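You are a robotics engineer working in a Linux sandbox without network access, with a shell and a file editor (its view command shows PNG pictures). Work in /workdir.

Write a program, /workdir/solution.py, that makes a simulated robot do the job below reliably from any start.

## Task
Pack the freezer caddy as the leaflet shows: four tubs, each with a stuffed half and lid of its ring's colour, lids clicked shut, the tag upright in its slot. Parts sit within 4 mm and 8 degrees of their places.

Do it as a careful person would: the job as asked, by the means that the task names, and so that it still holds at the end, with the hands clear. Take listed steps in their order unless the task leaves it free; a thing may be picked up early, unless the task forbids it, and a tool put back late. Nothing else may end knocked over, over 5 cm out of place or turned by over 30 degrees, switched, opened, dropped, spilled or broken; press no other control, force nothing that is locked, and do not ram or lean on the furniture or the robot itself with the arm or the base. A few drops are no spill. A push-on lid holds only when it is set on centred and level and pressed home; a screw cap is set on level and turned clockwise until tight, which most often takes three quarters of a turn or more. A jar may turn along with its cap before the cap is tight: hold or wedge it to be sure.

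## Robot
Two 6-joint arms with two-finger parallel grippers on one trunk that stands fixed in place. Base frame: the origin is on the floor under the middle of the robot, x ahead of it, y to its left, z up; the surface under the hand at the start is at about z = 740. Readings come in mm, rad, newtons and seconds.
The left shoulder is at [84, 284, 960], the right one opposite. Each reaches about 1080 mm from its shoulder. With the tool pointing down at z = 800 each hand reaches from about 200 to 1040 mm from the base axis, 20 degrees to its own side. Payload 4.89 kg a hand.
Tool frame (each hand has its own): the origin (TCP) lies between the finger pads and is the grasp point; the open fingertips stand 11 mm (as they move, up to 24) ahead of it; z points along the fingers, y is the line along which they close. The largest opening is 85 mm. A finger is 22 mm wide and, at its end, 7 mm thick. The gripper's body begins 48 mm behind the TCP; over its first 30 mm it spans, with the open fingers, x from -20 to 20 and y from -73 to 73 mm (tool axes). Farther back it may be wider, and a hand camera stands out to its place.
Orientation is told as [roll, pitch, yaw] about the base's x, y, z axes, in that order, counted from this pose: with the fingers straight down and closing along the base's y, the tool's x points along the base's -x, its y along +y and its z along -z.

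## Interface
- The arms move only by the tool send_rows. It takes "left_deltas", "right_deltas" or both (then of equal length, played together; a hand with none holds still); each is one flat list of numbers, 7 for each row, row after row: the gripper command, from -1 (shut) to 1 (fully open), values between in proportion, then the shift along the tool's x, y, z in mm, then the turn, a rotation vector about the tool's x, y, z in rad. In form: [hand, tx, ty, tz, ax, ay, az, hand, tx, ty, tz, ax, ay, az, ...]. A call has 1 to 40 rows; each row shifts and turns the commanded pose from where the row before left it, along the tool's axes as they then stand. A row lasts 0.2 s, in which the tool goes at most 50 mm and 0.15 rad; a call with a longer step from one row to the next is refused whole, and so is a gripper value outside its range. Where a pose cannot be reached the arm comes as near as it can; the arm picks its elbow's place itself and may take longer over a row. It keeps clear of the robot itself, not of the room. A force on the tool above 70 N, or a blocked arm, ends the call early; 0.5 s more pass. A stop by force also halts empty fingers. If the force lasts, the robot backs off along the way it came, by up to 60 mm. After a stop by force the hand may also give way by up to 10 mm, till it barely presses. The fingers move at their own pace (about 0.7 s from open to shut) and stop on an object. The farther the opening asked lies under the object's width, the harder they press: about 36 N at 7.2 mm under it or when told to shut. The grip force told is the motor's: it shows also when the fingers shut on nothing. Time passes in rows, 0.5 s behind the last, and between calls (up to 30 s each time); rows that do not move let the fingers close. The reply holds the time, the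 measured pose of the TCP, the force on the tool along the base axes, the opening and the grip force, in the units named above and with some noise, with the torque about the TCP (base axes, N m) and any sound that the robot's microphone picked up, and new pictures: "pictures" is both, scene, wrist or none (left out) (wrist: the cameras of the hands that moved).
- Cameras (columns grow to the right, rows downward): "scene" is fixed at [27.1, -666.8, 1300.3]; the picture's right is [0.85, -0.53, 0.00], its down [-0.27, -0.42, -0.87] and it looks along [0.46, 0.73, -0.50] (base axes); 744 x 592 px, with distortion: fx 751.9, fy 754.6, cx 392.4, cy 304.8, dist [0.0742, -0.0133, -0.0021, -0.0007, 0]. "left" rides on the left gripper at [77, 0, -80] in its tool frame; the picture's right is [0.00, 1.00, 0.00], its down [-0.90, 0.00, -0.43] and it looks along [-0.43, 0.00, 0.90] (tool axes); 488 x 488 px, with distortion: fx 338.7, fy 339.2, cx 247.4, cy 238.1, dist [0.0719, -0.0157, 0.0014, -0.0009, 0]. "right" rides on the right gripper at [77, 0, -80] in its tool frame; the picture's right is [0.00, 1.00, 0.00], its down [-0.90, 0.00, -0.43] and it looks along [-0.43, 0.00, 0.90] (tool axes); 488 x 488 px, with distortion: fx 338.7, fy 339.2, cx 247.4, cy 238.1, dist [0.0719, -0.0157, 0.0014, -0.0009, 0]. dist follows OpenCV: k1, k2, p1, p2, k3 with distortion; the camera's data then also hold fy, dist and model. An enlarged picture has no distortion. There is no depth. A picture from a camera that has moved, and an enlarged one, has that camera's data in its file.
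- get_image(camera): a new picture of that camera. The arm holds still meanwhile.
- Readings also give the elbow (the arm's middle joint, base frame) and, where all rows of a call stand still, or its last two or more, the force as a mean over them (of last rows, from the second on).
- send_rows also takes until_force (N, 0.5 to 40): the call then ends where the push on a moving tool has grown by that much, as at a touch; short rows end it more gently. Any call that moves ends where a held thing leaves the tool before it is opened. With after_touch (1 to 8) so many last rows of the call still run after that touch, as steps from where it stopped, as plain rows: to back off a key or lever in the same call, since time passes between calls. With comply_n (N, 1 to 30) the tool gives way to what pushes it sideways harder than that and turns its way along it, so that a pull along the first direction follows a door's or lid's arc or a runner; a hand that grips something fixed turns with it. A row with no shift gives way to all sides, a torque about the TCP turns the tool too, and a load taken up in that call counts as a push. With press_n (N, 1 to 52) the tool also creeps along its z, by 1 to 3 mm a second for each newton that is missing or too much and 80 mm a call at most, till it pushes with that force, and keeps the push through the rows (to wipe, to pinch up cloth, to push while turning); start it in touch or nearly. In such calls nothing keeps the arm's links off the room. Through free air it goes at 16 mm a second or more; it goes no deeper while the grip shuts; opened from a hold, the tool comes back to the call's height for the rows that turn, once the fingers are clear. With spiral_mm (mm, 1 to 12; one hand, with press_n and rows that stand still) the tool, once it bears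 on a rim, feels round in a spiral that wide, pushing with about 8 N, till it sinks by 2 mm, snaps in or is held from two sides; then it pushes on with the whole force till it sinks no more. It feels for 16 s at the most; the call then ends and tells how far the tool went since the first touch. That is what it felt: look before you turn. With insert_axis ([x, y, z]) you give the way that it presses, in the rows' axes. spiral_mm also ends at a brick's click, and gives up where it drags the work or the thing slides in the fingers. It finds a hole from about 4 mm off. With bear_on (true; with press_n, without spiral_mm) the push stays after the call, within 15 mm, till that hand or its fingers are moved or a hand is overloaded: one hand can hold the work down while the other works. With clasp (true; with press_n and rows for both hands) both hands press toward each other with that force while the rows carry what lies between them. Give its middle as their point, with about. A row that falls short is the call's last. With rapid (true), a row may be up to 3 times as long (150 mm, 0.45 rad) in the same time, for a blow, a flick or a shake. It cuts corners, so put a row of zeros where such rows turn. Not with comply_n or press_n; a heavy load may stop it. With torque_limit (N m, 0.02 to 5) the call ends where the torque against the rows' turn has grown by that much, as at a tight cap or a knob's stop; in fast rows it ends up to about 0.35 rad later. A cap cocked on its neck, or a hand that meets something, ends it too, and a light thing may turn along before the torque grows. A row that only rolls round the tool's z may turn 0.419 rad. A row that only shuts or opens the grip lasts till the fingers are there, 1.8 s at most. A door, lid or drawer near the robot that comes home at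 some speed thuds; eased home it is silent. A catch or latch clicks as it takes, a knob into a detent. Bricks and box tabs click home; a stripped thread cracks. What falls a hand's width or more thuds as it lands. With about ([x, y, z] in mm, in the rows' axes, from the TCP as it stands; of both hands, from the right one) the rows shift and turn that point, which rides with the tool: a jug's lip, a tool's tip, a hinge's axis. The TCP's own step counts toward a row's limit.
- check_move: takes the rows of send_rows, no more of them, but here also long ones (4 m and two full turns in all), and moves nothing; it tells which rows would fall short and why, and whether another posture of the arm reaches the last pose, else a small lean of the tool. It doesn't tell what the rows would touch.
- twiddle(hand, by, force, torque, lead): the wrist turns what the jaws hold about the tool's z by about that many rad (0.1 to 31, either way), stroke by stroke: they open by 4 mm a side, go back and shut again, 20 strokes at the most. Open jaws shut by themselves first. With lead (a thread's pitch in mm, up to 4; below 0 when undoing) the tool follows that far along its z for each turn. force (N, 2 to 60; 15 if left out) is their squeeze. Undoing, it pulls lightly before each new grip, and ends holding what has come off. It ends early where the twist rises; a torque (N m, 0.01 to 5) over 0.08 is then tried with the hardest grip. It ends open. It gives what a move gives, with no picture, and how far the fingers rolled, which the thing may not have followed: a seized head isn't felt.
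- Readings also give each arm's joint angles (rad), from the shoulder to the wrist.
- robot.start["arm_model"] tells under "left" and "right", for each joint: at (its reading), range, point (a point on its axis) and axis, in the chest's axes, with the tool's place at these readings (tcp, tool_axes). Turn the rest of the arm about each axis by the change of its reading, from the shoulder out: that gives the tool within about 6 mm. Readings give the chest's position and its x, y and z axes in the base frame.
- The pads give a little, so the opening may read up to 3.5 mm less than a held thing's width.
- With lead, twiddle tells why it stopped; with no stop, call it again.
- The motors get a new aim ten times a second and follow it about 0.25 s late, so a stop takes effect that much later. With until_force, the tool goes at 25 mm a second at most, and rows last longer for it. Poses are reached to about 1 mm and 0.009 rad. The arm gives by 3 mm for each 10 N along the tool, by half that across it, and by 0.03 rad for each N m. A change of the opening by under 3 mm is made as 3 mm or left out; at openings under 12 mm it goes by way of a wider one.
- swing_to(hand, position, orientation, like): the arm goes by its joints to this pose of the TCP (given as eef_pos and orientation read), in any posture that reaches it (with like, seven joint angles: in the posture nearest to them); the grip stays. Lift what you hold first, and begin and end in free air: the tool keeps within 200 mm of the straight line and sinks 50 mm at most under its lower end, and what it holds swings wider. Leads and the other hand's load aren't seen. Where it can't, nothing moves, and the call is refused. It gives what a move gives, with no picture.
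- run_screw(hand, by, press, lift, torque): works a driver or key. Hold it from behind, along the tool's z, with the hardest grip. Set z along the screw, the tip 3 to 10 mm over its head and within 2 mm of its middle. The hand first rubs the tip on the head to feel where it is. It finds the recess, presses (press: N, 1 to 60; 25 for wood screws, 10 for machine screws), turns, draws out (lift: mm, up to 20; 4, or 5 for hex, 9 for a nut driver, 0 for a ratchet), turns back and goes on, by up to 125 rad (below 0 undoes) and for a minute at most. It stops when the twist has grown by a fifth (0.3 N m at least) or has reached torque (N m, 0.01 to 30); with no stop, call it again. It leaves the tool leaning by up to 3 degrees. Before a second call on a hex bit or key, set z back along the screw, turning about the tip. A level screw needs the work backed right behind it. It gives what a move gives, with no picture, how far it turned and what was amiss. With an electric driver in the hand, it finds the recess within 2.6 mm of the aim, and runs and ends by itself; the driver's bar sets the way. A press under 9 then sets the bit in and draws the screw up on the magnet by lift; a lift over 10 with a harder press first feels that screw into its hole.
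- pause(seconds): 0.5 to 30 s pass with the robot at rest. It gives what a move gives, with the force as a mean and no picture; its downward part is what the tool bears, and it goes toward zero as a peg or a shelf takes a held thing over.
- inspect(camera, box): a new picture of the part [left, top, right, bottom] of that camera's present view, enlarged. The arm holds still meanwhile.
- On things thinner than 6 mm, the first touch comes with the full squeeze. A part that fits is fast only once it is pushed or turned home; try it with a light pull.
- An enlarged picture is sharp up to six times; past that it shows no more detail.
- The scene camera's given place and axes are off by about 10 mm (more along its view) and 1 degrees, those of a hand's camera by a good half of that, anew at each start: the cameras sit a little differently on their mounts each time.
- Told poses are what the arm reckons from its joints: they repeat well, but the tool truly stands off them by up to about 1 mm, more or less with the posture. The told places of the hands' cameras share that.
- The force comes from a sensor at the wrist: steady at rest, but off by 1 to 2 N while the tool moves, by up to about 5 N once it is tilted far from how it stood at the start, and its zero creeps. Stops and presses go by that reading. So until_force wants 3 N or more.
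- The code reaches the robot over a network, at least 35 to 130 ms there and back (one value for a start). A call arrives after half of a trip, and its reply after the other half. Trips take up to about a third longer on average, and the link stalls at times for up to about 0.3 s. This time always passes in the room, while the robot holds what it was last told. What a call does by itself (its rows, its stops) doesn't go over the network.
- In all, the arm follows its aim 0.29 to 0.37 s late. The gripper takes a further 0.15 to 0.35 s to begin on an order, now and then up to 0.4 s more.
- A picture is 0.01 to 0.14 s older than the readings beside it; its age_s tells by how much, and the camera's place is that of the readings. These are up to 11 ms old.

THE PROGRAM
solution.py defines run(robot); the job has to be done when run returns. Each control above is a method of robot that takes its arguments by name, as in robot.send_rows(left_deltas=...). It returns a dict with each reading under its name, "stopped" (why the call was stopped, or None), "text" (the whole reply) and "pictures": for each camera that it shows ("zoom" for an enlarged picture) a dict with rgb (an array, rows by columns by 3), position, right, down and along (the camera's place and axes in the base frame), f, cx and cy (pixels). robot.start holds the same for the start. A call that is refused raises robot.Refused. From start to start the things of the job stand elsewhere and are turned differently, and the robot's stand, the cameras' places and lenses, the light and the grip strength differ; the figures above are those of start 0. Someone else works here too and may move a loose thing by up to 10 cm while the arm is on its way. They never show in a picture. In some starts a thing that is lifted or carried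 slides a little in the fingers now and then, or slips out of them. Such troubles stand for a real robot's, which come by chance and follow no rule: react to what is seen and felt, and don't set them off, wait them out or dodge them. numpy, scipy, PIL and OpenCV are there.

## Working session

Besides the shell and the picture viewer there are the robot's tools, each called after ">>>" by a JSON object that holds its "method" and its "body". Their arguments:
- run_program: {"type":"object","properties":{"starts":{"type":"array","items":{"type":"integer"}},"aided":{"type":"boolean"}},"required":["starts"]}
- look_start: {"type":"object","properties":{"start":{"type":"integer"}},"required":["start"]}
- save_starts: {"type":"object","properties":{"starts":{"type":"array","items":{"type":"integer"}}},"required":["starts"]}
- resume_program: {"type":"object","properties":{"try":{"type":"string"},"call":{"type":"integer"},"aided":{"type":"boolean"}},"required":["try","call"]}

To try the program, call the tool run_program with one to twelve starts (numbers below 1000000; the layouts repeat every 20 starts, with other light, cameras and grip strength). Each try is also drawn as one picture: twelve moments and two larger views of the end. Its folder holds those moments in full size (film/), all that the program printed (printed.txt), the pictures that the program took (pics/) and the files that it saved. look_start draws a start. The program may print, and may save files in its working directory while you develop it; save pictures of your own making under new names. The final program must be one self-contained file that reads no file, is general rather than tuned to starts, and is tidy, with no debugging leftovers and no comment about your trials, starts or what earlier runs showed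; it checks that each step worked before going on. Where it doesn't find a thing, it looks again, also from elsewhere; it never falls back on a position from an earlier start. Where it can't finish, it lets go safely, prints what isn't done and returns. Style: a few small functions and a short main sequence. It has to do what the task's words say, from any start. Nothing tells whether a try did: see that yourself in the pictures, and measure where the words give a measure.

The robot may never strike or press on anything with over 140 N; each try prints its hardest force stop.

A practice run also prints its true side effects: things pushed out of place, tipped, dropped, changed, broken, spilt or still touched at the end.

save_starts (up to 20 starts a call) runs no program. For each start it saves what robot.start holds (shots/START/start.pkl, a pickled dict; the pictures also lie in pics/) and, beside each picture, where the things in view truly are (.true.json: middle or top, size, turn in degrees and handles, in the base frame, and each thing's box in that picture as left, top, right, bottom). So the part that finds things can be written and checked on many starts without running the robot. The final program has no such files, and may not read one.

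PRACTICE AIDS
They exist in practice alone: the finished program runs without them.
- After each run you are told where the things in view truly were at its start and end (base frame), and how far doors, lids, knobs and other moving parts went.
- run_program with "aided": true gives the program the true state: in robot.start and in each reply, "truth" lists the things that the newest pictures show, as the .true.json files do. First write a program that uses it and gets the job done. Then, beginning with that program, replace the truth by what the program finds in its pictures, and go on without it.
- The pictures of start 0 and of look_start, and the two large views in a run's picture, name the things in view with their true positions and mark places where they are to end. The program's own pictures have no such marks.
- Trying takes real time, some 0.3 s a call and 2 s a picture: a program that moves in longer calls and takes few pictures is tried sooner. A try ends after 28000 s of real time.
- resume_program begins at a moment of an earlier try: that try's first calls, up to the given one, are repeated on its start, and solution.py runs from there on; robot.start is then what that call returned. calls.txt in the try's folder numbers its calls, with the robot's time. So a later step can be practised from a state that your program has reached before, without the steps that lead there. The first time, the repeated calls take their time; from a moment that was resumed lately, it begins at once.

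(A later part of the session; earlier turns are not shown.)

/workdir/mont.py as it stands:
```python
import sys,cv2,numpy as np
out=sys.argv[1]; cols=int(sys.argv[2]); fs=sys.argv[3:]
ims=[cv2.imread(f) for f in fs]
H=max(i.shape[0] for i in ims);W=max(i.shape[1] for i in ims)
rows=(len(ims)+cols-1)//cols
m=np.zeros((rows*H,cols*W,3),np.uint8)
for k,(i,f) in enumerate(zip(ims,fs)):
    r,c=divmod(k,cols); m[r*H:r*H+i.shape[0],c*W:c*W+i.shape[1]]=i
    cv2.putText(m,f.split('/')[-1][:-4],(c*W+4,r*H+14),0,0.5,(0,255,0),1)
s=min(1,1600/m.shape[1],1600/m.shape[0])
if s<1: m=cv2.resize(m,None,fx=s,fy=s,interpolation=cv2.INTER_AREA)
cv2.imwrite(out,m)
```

```bash
cd /workdir; P=runs/005_start2/pics; head -40 runs/005_start2/printed.txt | cut -c1-200; ls $P | grep png | tr '\n' ' '; python3 mont.py my/m1.png 4 $(ls $P/*right.png | tail -n +2); python3 mont.py my/m2.png 4 $(ls $P/*left.png | tail -n +2)
```

```text
left [480, 500, 1050] -> 1.3 [479.6, 500.5, 1050.2] [-0.002, -0.001, 0.0] F [0.3, 0.0, 0.3] T [0.01, 0.04, 0.02] op 85.2 0.0 None []
right [np.float64(486.0), np.float64(124.0), 1050] -> 3.6 [485.4, 124.0, 1049.0] [-0.002, -0.002, 0.0] F [0.3, 0.1, -0.3] T [-0.01, 0.03, 0.0] op 85.2 0.1 None []
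right [np.float64(486.0), np.float64(124.0), 970] -> 4.8 [485.9, 124.2, 971.0] [0.0, 0.0, 0.0] F [-0.2, 0.1, 0.2] T [-0.01, -0.03, 0.0] op 85.2 0.1 None []
right None -> 5.7 [485.9, 124.2, 970.5] [0.0, 0.0, 0.0] F [-0.2, 0.2, -0.1] T [-0.03, -0.04, 0.01] op 85.2 0.1 None []
right None -> 6.6 [485.9, 124.2, 970.5] [0.0, 0.0, 0.0] F [-0.4, 0.0, 0.3] T [0.0, -0.06, 0.02] op 85.2 0.0 None []
right [np.float64(486.0), np.float64(124.0), 970] -> 9.6 [485.9, 124.2, 970.5] [0.002, 0.0, 1.497] F [0.2, 0.5, 0.3] T [-0.07, 0.02, 0.0] op 85.2 0.2 None []
right None -> 10.5 [485.9, 124.2, 970.5] [0.002, 0.0, 1.496] F [-0.1, 0.6, 0.2] T [-0.08, -0.01, 0.0] op 85.2 0.0 None []
right None -> 11.4 [485.9, 124.2, 970.5] [0.002, 0.0, 1.496] F [0.0, 0.2, 0.1] T [-0.05, 0.0, 0.0] op 85.2 0.0 None []
right [np.float64(486.0), np.float64(124.0), 970] -> 16.6 [486.1, 124.0, 970.4] [0.0, 0.0, -1.494] F [-0.1, -0.2, 0.7] T [0.03, 0.0, 0.01] op 85.2 0.0 None []
right None -> 17.5 [486.1, 124.0, 970.5] [0.0, 0.0, -1.492] F [0.0, 0.0, 0.0] T [0.0, 0.0, 0.0] op 85.2 0.1 None []
right None -> 18.4 [486.1, 124.0, 970.4] [0.0, 0.0, -1.492] F [-0.1, -0.2, 0.1] T [0.01, -0.02, 0.01] op 85.2 0.1 None []
right [np.float64(436.0), np.float64(174.0), 860] -> 20.2 [436.0, 174.4, 860.2] [0.0, -0.002, -1.501] F [-0.5, -0.1, 0.7] T [0.02, -0.08, 0.01] op 85.2 0.1 None []
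right None -> 21.1 [436.0, 174.4, 860.1] [0.0, 0.0, -1.501] F [-0.1, -0.2, 0.4] T [0.03, -0.02, 0.0] op 85.2 0.0 None []
right None -> 22.0 [436.0, 174.4, 860.1] [0.0, 0.0, -1.501] F [-0.5, -0.4, 0.5] T [0.04, -0.07, -0.01] op 85.2 0.0 None []
right [np.float64(436.0), np.float64(74.0), 860] -> 25.0 [435.6, 74.3, 860.5] [0.005, -0.002, -0.004] F [-0.1, 0.6, 0.0] T [-0.08, 0.0, -0.01] op 85.2 0.1 None []
right None -> 25.9 [435.7, 74.4, 860.6] [0.005, -0.002, -0.005] F [0.2, 0.2, -0.4] T [-0.03, 0.04, 0.0] op 85.2 0.1 None []
right None -> 26.8 [435.7, 74.4, 860.6] [0.005, -0.002, -0.005] F [0.0, 0.6, 0.0] T [-0.09, 0.01, -0.01] op 85.2 0.1 None []
right [np.float64(386.0), np.float64(124.0), 860] -> 29.8 [385.9, 124.1, 858.8] [0.002, 0.0, 1.503] F [0.7, -0.2, 0.2] T [0.03, 0.09, 0.01] op 85.2 0.0 None []
right None -> 30.7 [386.0, 124.0, 858.9] [0.002, 0.0, 1.501] F [0.5, 0.0, 0.4] T [0.0, 0.04, 0.0] op 85.2 0.1 None []
right None -> 31.6 [386.0, 124.0, 858.9] [0.002, 0.0, 1.501] F [0.1, -0.2, -0.1] T [0.03, 0.0, 0.0] op 85.2 0.1 None []
right [np.float64(486.0), np.float64(124.0), 1050] -> 34.5 [486.1, 124.0, 1050.1] [-0.002, -0.002, 0.002] F [0.0, 0.0, -0.3] T [-0.01, 0.0, -0.01] op 85.2 0.0 None []
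right [480, -250, 1050] -> 37.3 [479.5, -249.8, 1050.3] [0.002, -0.003, 0.003] F [0.4, 0.5, 0.3] T [-0.08, 0.05, -0.01] op 85.2 0.1 None []
right [480, -180, 1050] -> 38.4 [480.5, -179.8, 1050.4] [-0.007, 0.007, 0.002] F [-0.1, 0.0, 0.4] T [0.0, -0.04, 0.0] op 85.2 0.0 None []
right None -> 39.3 [480.5, -179.7, 1050.4] [-0.003, 0.006, 0.002] F [-0.4, -0.2, -0.1] T [0.02, -0.08, 0.0] op 85.2 0.1 None []
right None -> 40.2 [480.5, -179.7, 1050.4] [-0.003, 0.006, 0.002] F [-0.4, -0.2, -0.2] T [0.02, -0.08, 0.01] op 85.2 0.1 None []
right [385, -188, 860] -> 42.3 [385.4, -187.4, 860.1] [-0.001, 0.0, -0.007] F [0.0, 0.1, -0.1] T [-0.02, -0.01, 0.01] op 85.2 0.1 None []
right None -> 43.2 [385.0, -187.7, 859.8] [-0.001, 0.0, -0.007] F [0.4, 0.5, 0.5] T [-0.08, 0.04, 0.01] op 85.2 0.2 None []
right None -> 44.1 [385.0, -187.7, 859.8] [-0.001, 0.0, -0.007] F [0.3, 0.4, 0.5] T [-0.06, 0.04, 0.0] op 85.2 0.1 None []
right [385, -188, 860] -> 46.6 [385.1, -187.6, 859.9] [0.0, 0.0, 1.204] F [0.0, 0.4, 0.2] T [-0.06, -0.02, 0.0] op 85.2 0.1 None []
right None -> 47.6 [385.1, -187.6, 859.9] [0.0, 0.0, 1.203] F [0.1, 0.2, 0.3] T [-0.03, 0.01, 0.01] op 85.2 0.0 None []
right None -> 48.5 [385.1, -187.6, 859.9] [0.0, 0.0, 1.203] F [-0.1, 0.5, 0.3] T [-0.07, -0.01, 0.01] op 85.2 0.1 None []
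right [380, -114, 840] -> 51.1 [380.4, -113.5, 839.6] [0.0, 0.004, -0.002] F [-0.1, -0.2, 0.4] T [0.04, -0.03, 0.01] op 85.2 0.1 None []
right None -> 52.0 [380.2, -113.6, 839.8] [0.0, 0.004, -0.002] F [0.3, -0.3, 0.3] T [0.04, 0.03, 0.01] op 85.2 0.0 None []
right None -> 52.9 [380.2, -113.6, 839.8] [0.0, 0.004, -0.002] F [0.1, -0.5, 0.3] T [0.08, 0.0, 0.0] op 85.2 0.1 None []
right [380, -114, 840] -> 55.8 [380.5, -113.7, 839.8] [0.004, -0.002, -1.499] F [-0.2, -0.4, -0.1] T [0.05, -0.05, 0.0] op 43.2 0.0 None []
right None -> 56.8 [380.4, -113.7, 839.7] [0.003, -0.002, -1.497] F [-0.1, -0.1, -0.3] T [0.01, -0.02, 0.01] op 43.2 0.0 None []
right None -> 57.7 [380.4, -113.7, 839.7] [0.003, -0.002, -1.497] F [0.1, 0.2, -0.1] T [-0.03, 0.0, 0.01] op 43.2 0.1 None []
right [484, -125, 840] -> 60.6 [483.5, -124.9, 840.5] [0.0, -0.002, 0.0] F [0.1, 0.7, -0.1] T [-0.09, 0.01, 0.0] op 0.0 30.7 None []
right None -> 61.5 [483.3, -125.0, 840.7] [0.003, -0.002, -0.002] F [0.2, 0.3, -0.1] T [-0.04, 0.01, 0.0] op 0.0 30.7 None []
right None -> 62.5 [483.3, -125.0, 840.7] [0.003, -0.002, -0.002] F [0.3, 0.4, -0.1] T [-0.06, 0.04, 0.0] op 0.0 30.8 None []
000_left.png 000_right.png 000_scene.png 007_right.png 012_right.png 017_right.png 022_right.png 026_right.png 031_right.png 038_right.png 043_right.png 048_right.png 052_right.png 057_right.png 062_right.png 067_right.png 074_left.png 079_left.png 084_left.png 089_left.png 093_left.png 098_left.png 105_left.png 110_left.png 114_left.png 119_left.png 124_left.png 
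```

View /workdir/my/m1.png

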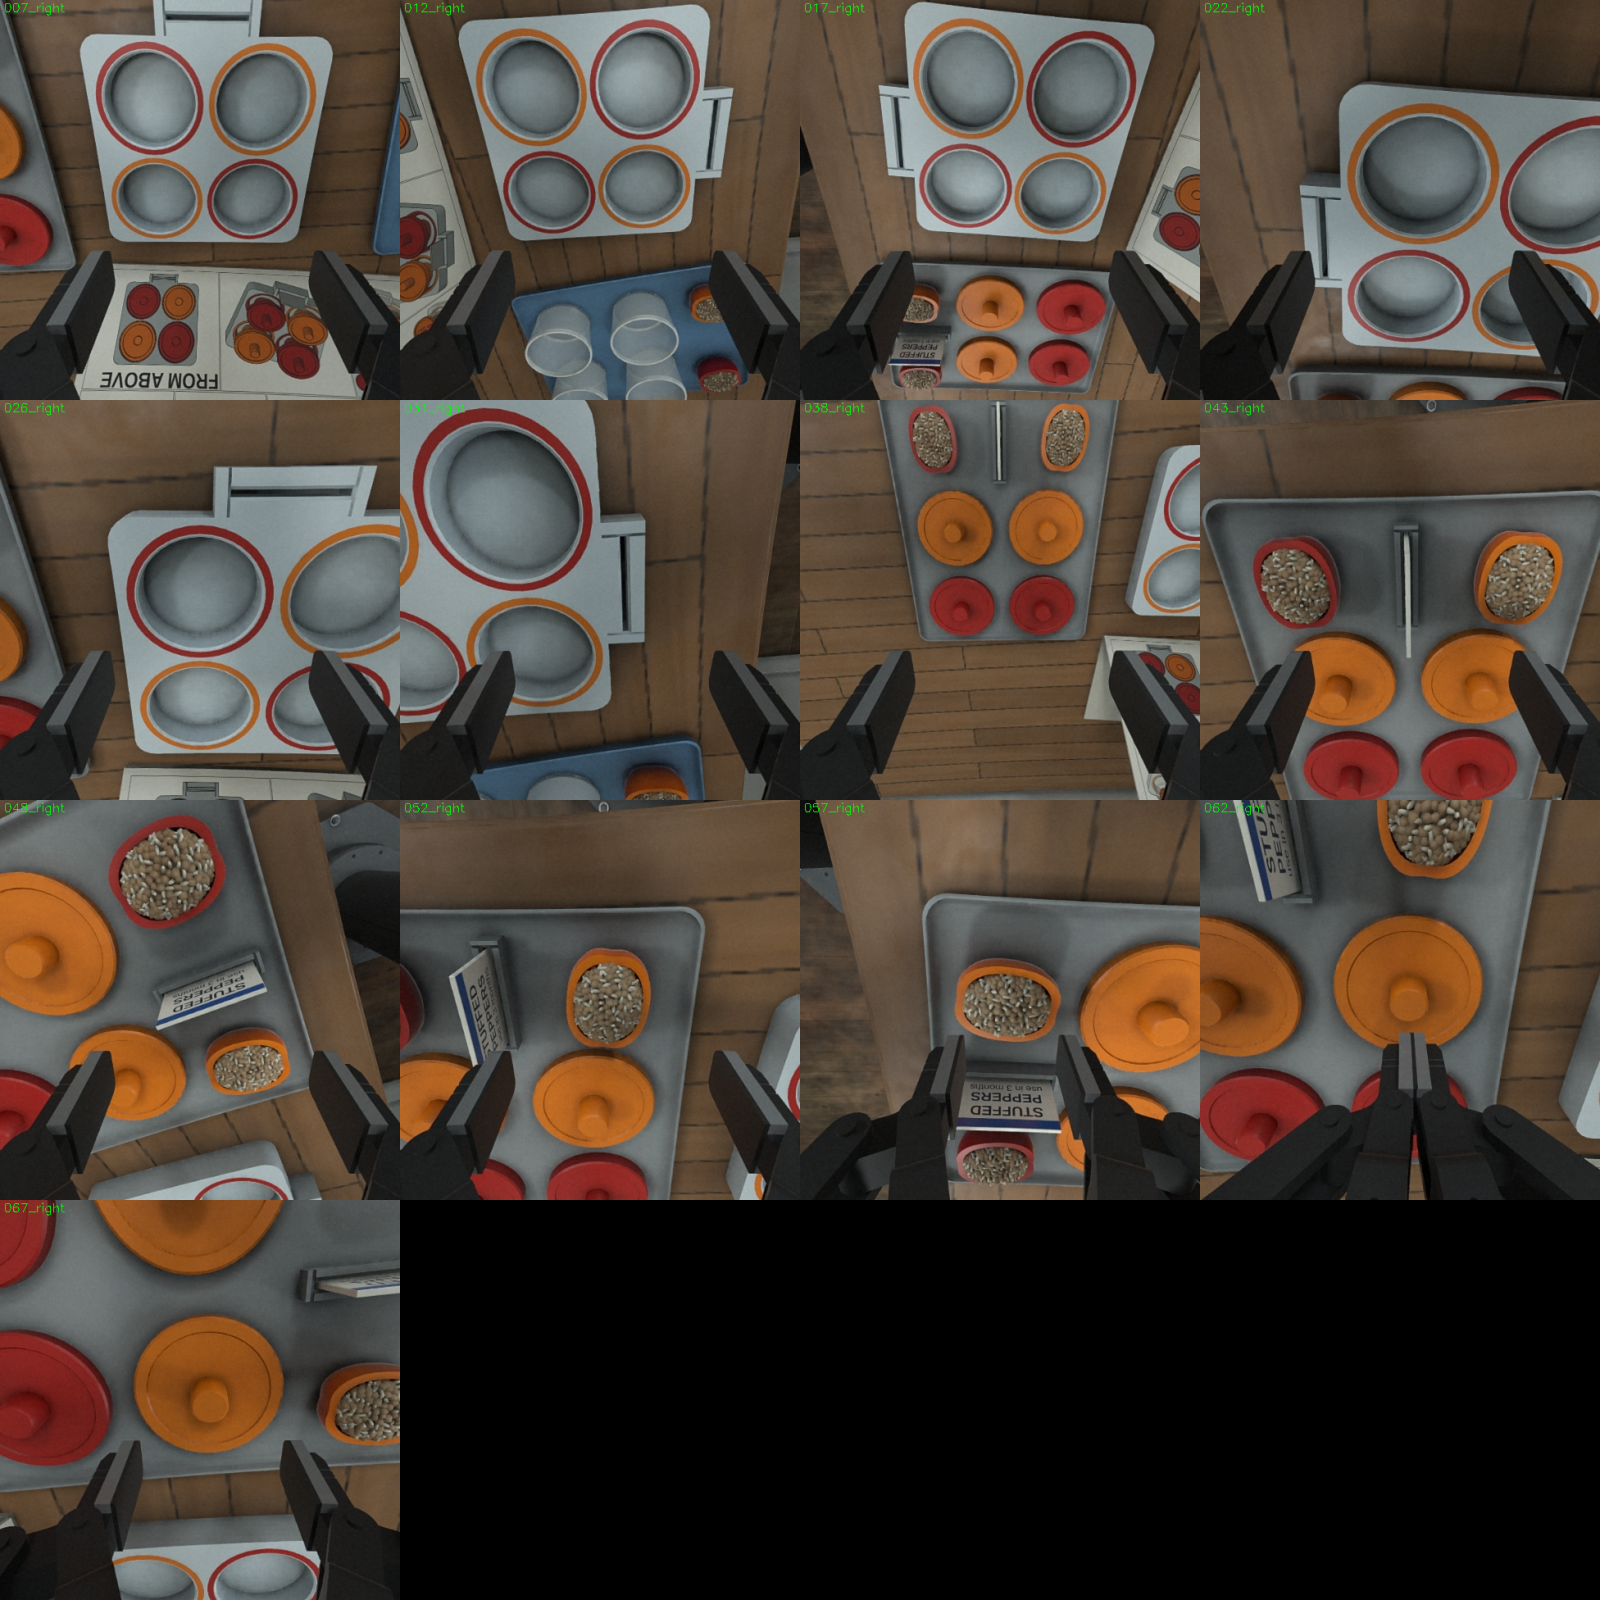

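View /workdir/my/m2.png

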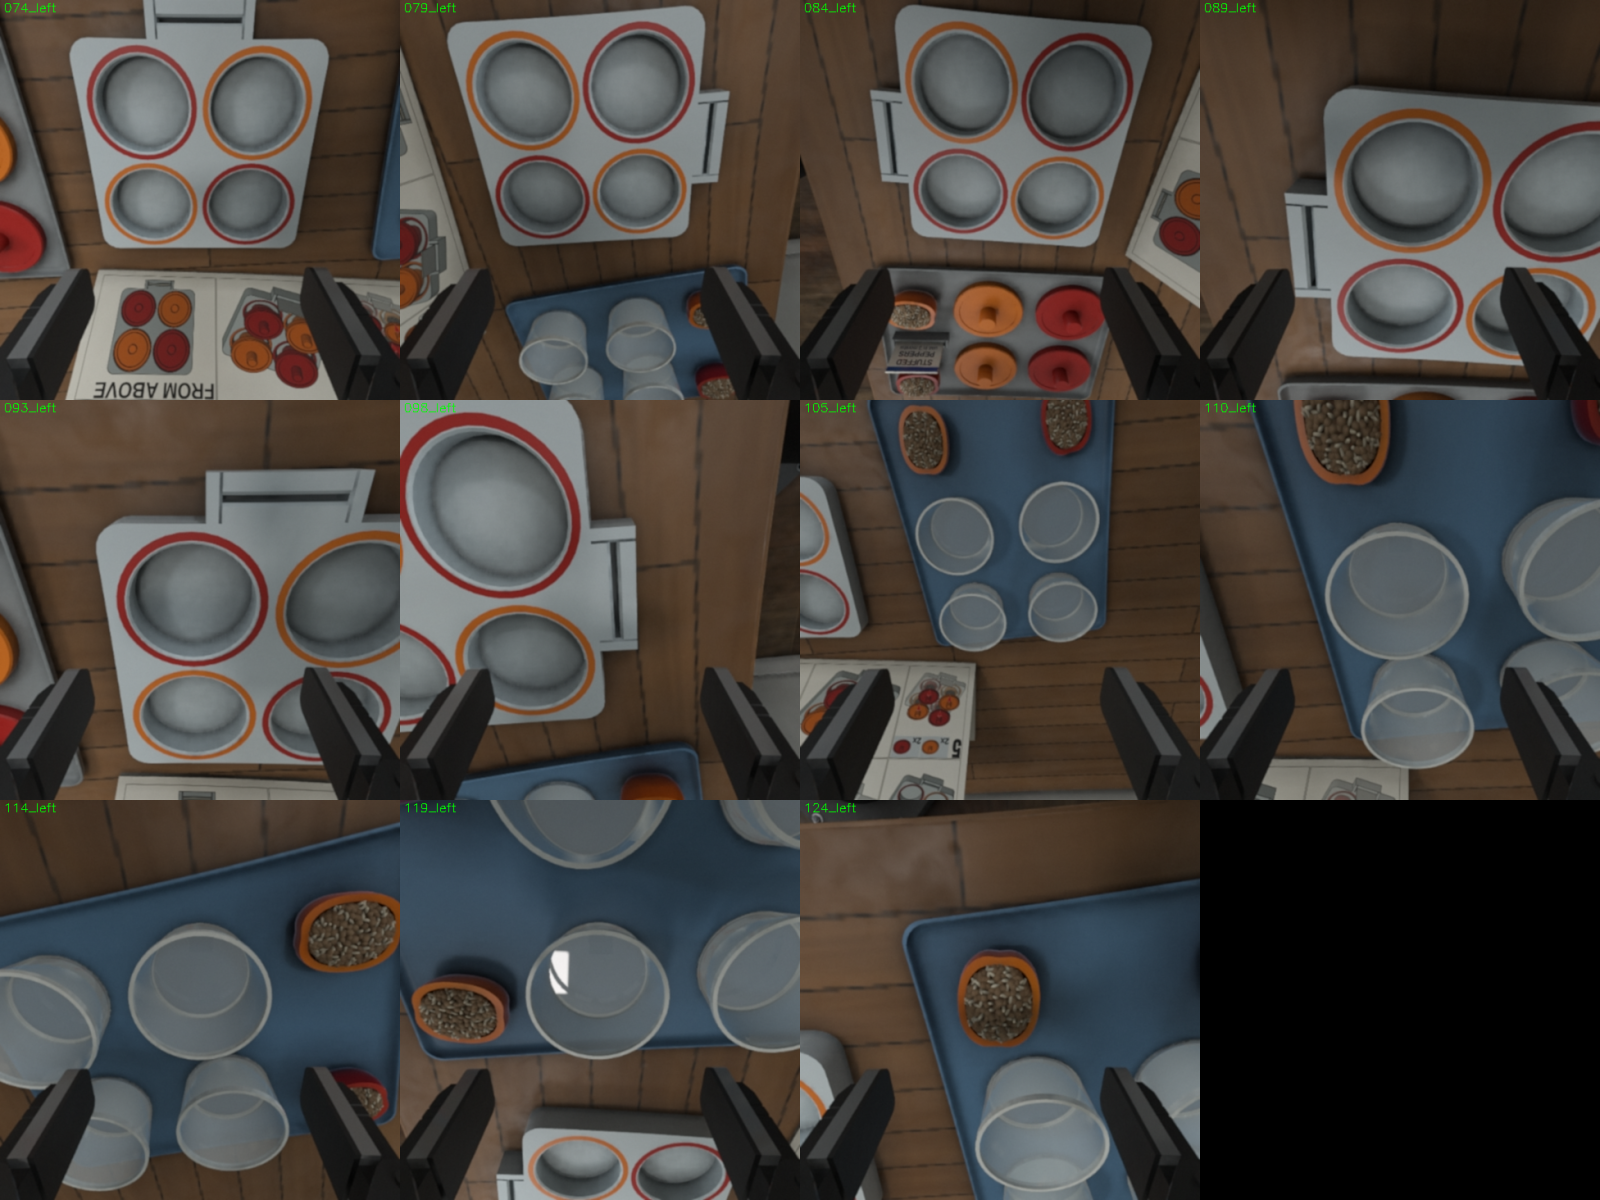

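```bash
cd /workdir; cat > vis0.py <<'EOF'
import numpy as np, cv2, json, glob
from scipy.spatial.transform import Rotation as Rot
from scipy.optimize import least_squares
def load(f):
    p=json.load(open(f[:-4]+'.json')); p['rgb']=cv2.imread(f)[:,:,::-1].copy(); return p
class View:
    def __init__(s,pic,fix=np.zeros(6)):
        s.pic=pic
        A=Rot.from_matrix(np.array([pic['right'],pic['down'],pic['along']]).T).as_matrix()
        s.R=A@Rot.from_rotvec(fix[3:]).as_matrix(); s.p=np.array(pic['position'])+A@fix[:3]
        s.K=np.array([[pic['f'],0,pic['cx']],[0,pic.get('fy',pic['f']),pic['cy']],[0,0,1]])
        s.d=np.array(pic.get('dist',[0]*5),float); s.rgb=pic['rgb'].astype(np.float32)
    def project(s,P):
        c=(P-s.p)@s.R; x=c[...,0]/c[...,2]; y=c[...,1]/c[...,2]
        k1,k2,p1,p2,k3=s.d; r2=x*x+y*y; k=1+k1*r2+k2*r2*r2
        return np.stack([s.K[0,0]*(x*k+2*p1*x*y+p2*(r2+2*x*x))+s.K[0,2], s.K[1,1]*(y*k+p1*(r2+2*y*y)+2*p2*x*y)+s.K[1,2]],-1)
    def rays(s,uv):
        n=cv2.undistortPoints(np.array(uv,float).reshape(-1,1,2),s.K,s.d).reshape(-1,2)
        return np.c_[n,np.ones(len(n))]
    def plane(s,rays,z):
        d=rays@s.R.T; return s.p+d*((z-s.p[2])/d[:,2])[:,None]
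    def sample(s,im,P):
        uv=s.project(P).astype(np.float32)
        return cv2.remap(im,uv[...,0],uv[...,1],cv2.INTER_LINEAR,borderMode=cv2.BORDER_CONSTANT,borderValue=(np.nan,)*4)
    def plan(s,im,c,z,half,res,yaw=0):
        a=np.arange(-half,half+res/2,res); X,Y=np.meshgrid(a,-a)
        C,S=np.cos(yaw),np.sin(yaw)
        return s.sample(im,np.stack([c[0]+C*X-S*Y,c[1]+S*X+C*Y,np.full_like(X,z)],-1))
EOF
cat > t1.py <<'EOF'
from vis0 import *
D='runs/005_start2/pics/'
ims=[]
for n in ['007_right','012_right','017_right','074_left']:
    v=View(load(D+n+'.png'))
    ims.append(np.nan_to_num(v.plan(v.rgb,(486,124),766,150,0.4,np.radians(-91))))
cv2.imwrite('my/m1.png',np.vstack([np.hstack(ims[:2]),np.hstack(ims[2:])])[:,:,::-1])
EOF
python3 t1.py
```

```text
[ WARN:0@0.829] global loadsave.cpp:1063 imwrite_ Unsupported depth image for selected encoder is fallbacked to CV_8U.
```

View /workdir/my/m1.png

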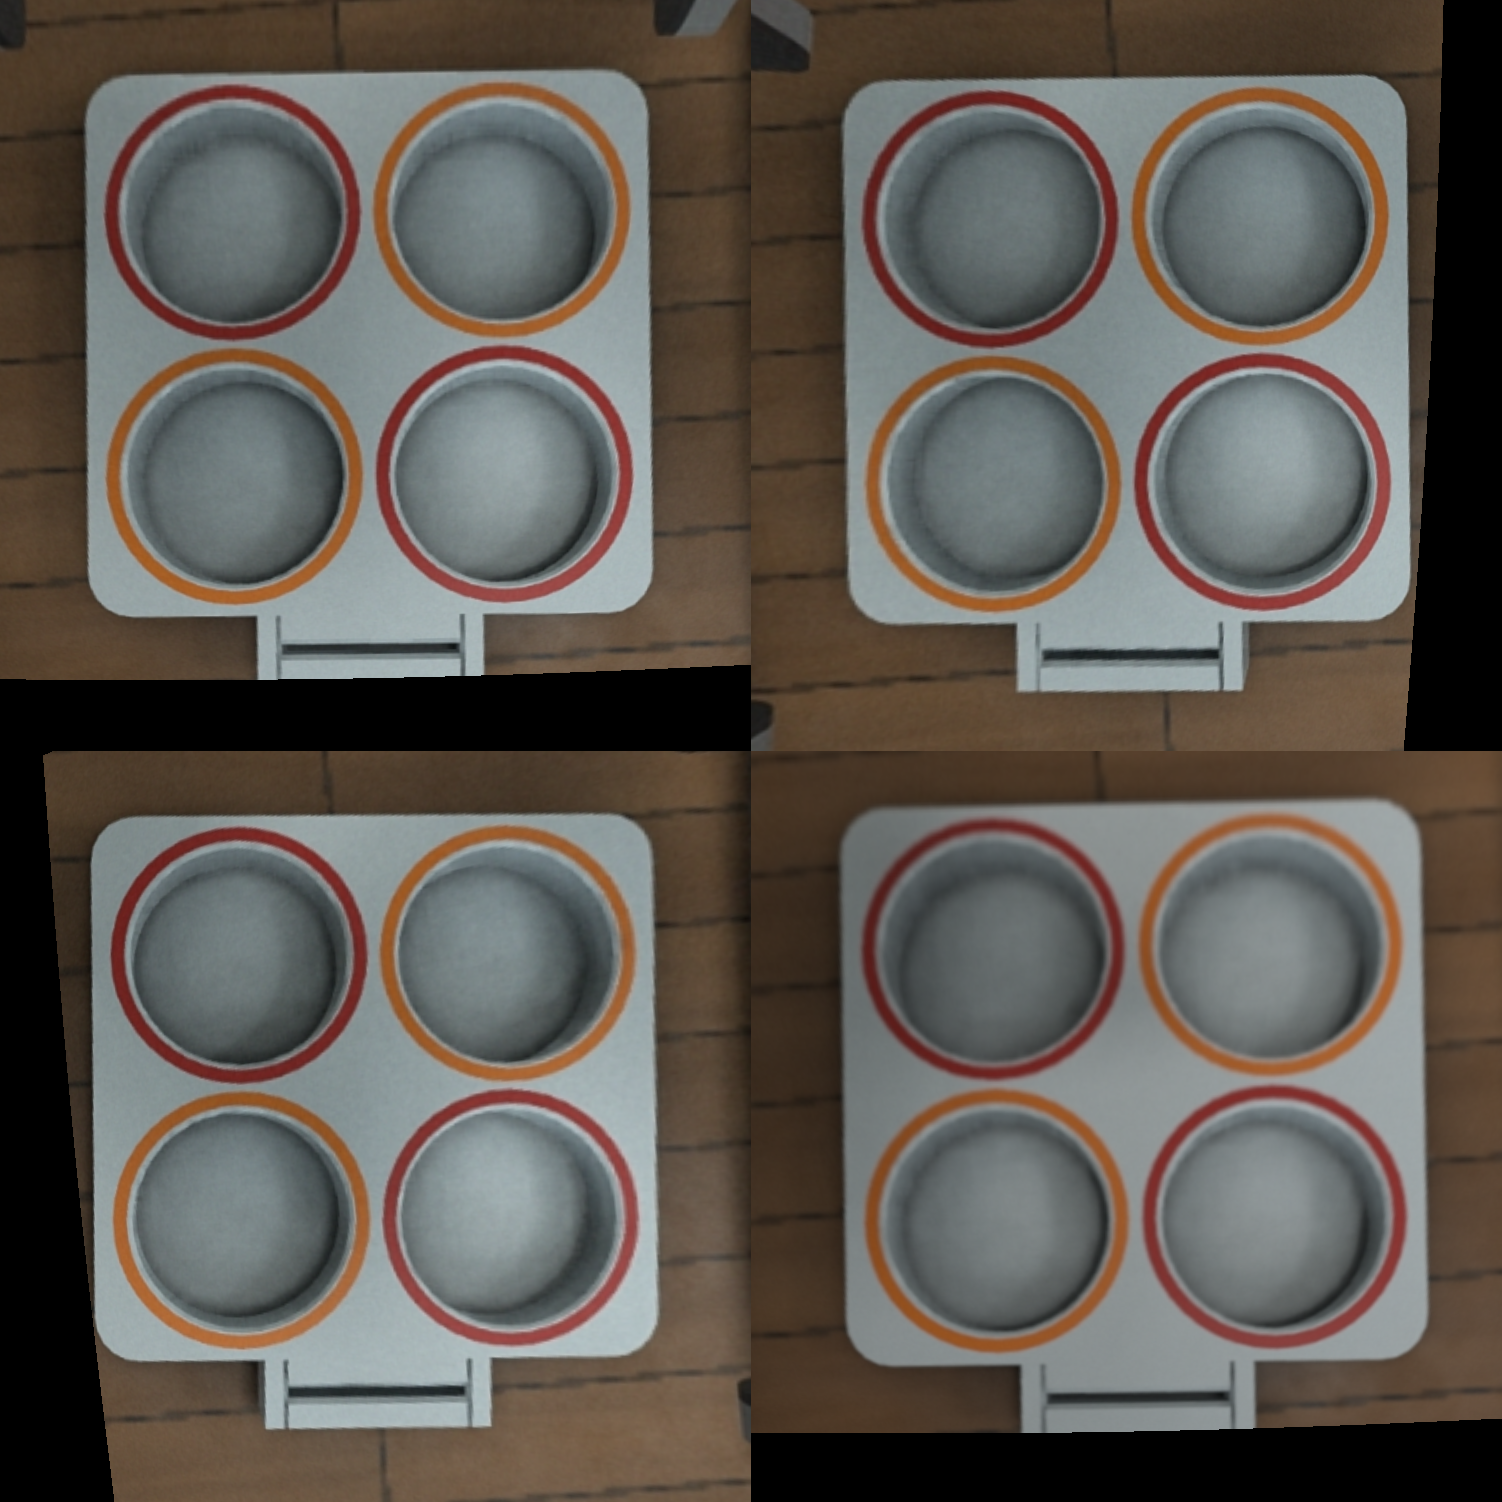

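```bash
cd /workdir; cat > t2.py <<'EOF'
from vis0 import *
import pickle
D='runs/005_start2/pics/'
def ringpts(v,c,r,reach=9):
    warm=v.rgb[...,0]-v.rgb[...,2]
    a=np.linspace(0,2*np.pi,90,endpoint=False); n=np.c_[np.cos(a),np.sin(a),0*a]
    t=np.arange(-reach,reach+.01,.25)
    P=np.r_[c,766]+n[:,None]*(r+t)[None,:,None]
    pr=v.sample(warm,P); ok=np.isfinite(pr).all(1); pr=np.nan_to_num(pr)
    lo=np.percentile(pr,10,axis=1); k=pr.argmax(1); hi=pr.max(1)
    out=[]
    for i in range(len(a)):
        if not ok[i] or hi[i]-lo[i]<35: continue
        h=(hi[i]+lo[i])/2; l=k[i]; u=k[i]
        while l>0 and pr[i,l]>h: l-=1
        while u<len(t)-1 and pr[i,u]>h: u+=1
        if l==0 or u==len(t)-1: continue
        tl=t[l]+.25*(h-pr[i,l])/(pr[i,l+1]-pr[i,l]); tu=t[u]-.25*(h-pr[i,u])/(pr[i,u-1]-pr[i,u])
        if not 4<tu-tl<7.5: continue
        out.append((*(np.r_[c,766]+n[i]*(r+(tl+tu)/2)),tu-tl))
    return np.array(out)
def wells(x):
    C,S=np.cos(x[2]),np.sin(x[2])
    return [x[:2]+np.array([[C,-S],[S,C]])@np.array([i*x[3]/2,j*x[4]/2]) for i in(-1,1) for j in(-1,1)]
fixes={}
for names in (['007_right','012_right','017_right','022_right','026_right','031_right'],['074_left','079_left','084_left','089_left','093_left','098_left']):
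  pics=[load(D+n+'.png') for n in names]
  x=np.r_[499,124,np.radians(-91),110,107,49,np.zeros(6)]
  for it in range(3):
    obs=[];W=[]
    for k,p in enumerate(pics):
        v=View(p,x[6:])
        for j,c in enumerate(wells(x)):
            q=ringpts(v,c,x[5],12 if it==0 else 6)
            if len(q)>10: obs.append((k,j,v.rays(v.project(q[:,:3])))); W+=list(q[:,3])
    def res(x,use=range(6),split=False):
        vs=[View(p,x[6:]) for p in pics]; w=wells(x)
        r=[np.linalg.norm(vs[k].plane(q,766)[:,:2]-w[j],axis=1)-x[5] for k,j,q in obs if k in use]
        return r if split else np.concatenate(r)
    x=least_squares(res,x,loss='soft_l1',f_scale=.5,x_scale='jac').x
    print(np.round(x[:6],2),np.degrees(x[2]),np.round(x[6:9],2),np.round(np.degrees(x[9:]),2),res(x).std(),np.median(W))
  print([round(r.std(),2) for r in res(x,split=True)])
  y=least_squares(lambda y:res(np.r_[y[:3],x[3:6],y[3:]],use=(0,1,2)),np.r_[x[:3],x[6:]]).x
  print('3 views',np.round(y[:3],2),np.round(y[3:6],2),np.round(np.degrees(y[6:]),2))
  fixes[names[0][4:]]=x
pickle.dump(fixes,open('my/fix2.pkl','wb'))
EOF
python3 t2.py
```

```text
[499.29 123.64  -1.58 109.95 107.93  49.53] -90.51863135054099 [-4.44 -0.98 -5.96] [-0.38  0.24  0.12] 1.2814875591177648 5.343094926327467
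[499.29 123.64  -1.58 109.96 107.97  49.52] -90.52772493049572 [-4.45 -0.96 -5.97] [-0.38  0.24  0.13] 0.08401329098101258 5.439496912062168
[499.29 123.64  -1.58 109.96 107.97  49.52] -90.5280396832708 [-4.44 -0.96 -5.97] [-0.38  0.23  0.13] 0.08402768868839212 5.439579840749502
[np.float64(0.07), np.float64(0.06), np.float64(0.09), np.float64(0.05), np.float64(0.07), np.float64(0.07), np.float64(0.06), np.float64(0.05), np.float64(0.08), np.float64(0.07), np.float64(0.08), np.float64(0.07), np.float64(0.09), np.float64(0.12), np.float64(0.07), np.float64(0.11), np.float64(0.08), np.float64(0.15), np.float64(0.07), np.float64(0.09), np.float64(0.11), np.float64(0.09), np.float64(0.04)]
3 views [499.07 121.49  -1.74] [ 8.55 -0.9  -5.83] [-0.45 -3.78  8.47]
[498.86 123.84  -1.58 109.84 107.85  49.48] -90.49287401508565 [ 2.47 -6.26  0.87] [-0.34  0.04  0.36] 1.8781913686892826 5.370752766728401
[498.87 123.85  -1.58 109.86 107.89  49.47] -90.50094133626173 [ 2.5  -6.33  0.85] [-0.35  0.04  0.36] 0.08016462499272671 5.219294041395187
[498.87 123.85  -1.58 109.86 107.89  49.47] -90.50072133823608 [ 2.5  -6.33  0.85] [-0.35  0.04  0.36] 0.08011592677052166 5.219150047749281
[np.float64(0.05), np.float64(0.05), np.float64(0.06), np.float64(0.05), np.float64(0.05), np.float64(0.07), np.float64(0.06), np.float64(0.04), np.float64(0.06), np.float64(0.07), np.float64(0.07), np.float64(0.06), np.float64(0.08), np.float64(0.06), np.float64(0.07), np.float64(0.16), np.float64(0.06), np.float64(0.09), np.float64(0.06), np.float64(0.05), np.float64(0.13), np.float64(0.18), np.float64(0.12)]
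3 views [498.77 122.4   -1.68] [11.13 -5.59  1.15] [-0.35 -2.56  5.72]
```

```bash
cd /workdir; cat > t3.py <<'EOF'
from vis0 import *
import pickle
D='runs/005_start2/pics/'
F=pickle.load(open('my/fix2.pkl','rb'))
def V(n,D=D): return View(load(D+n+'.png'),F['right' if 'left' not in n else 'left'][6:])
def tile(v,c,z,half,res,yaw=0,txt=''):
    im=np.nan_to_num(v.plan(v.rgb,c,z,half,res,yaw)).clip(0,255)
    im=(im*min(3,230/np.percentile(im,99))).clip(0,255).astype(np.uint8)
    n=im.shape[0]
    for k in range(-int(half)//10*10,int(half)+1,10):
        u=int(round((k+half)/res))
        cv2.line(im,(u,n//2-3),(u,n//2+3),(0,255,0),1); cv2.line(im,(n//2-3,u),(n//2+3,u),(0,255,0),1)
    cv2.putText(im,txt,(4,14),0,.5,(0,255,0),1)
    return im
def sheet(ims,cols,f='my/m1.png'):
    while len(ims)%cols: ims.append(ims[0]*0)
    cv2.imwrite(f,np.vstack([np.hstack(ims[i:i+cols]) for i in range(0,len(ims),cols)])[:,:,::-1])
if __name__=='__main__':
    x=F['right']; C,S=np.cos(x[2]),np.sin(x[2]); sc=x[:2]+np.array([S,-C])*124
    ims=[tile(V(n),sc,766,50,.2,x[2],n) for n in('031_right','026_right','022_right')]
    v=V('012_zoom','runs/004_start2/pics/'); ims.append(tile(v,sc,766,50,.2,x[2]))
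    ims+= [tile(V(n),(380,-114),777,50,.2,0,n) for n in('052_right','057_right','043_right')]
    ims+= [tile(V(n),(382,-263),777,50,.2,0,n) for n in('048_right','043_right')]
    sheet(ims,3)
    ims= [tile(V(n),(484,-125),754,60,.24,0,n) for n in('062_right','067_right','052_right')]
    ims+= [tile(V(n),(484,-125),774,60,.24,0,n) for n in('062_right','067_right','052_right')]
    ims+= [tile(V(n),(453,394),796,60,.24,0,n) for n in('110_left','114_left','119_left')]
    sheet(ims,3,'my/m2.png')
EOF
python3 t3.py
```

```text
(no output)
```

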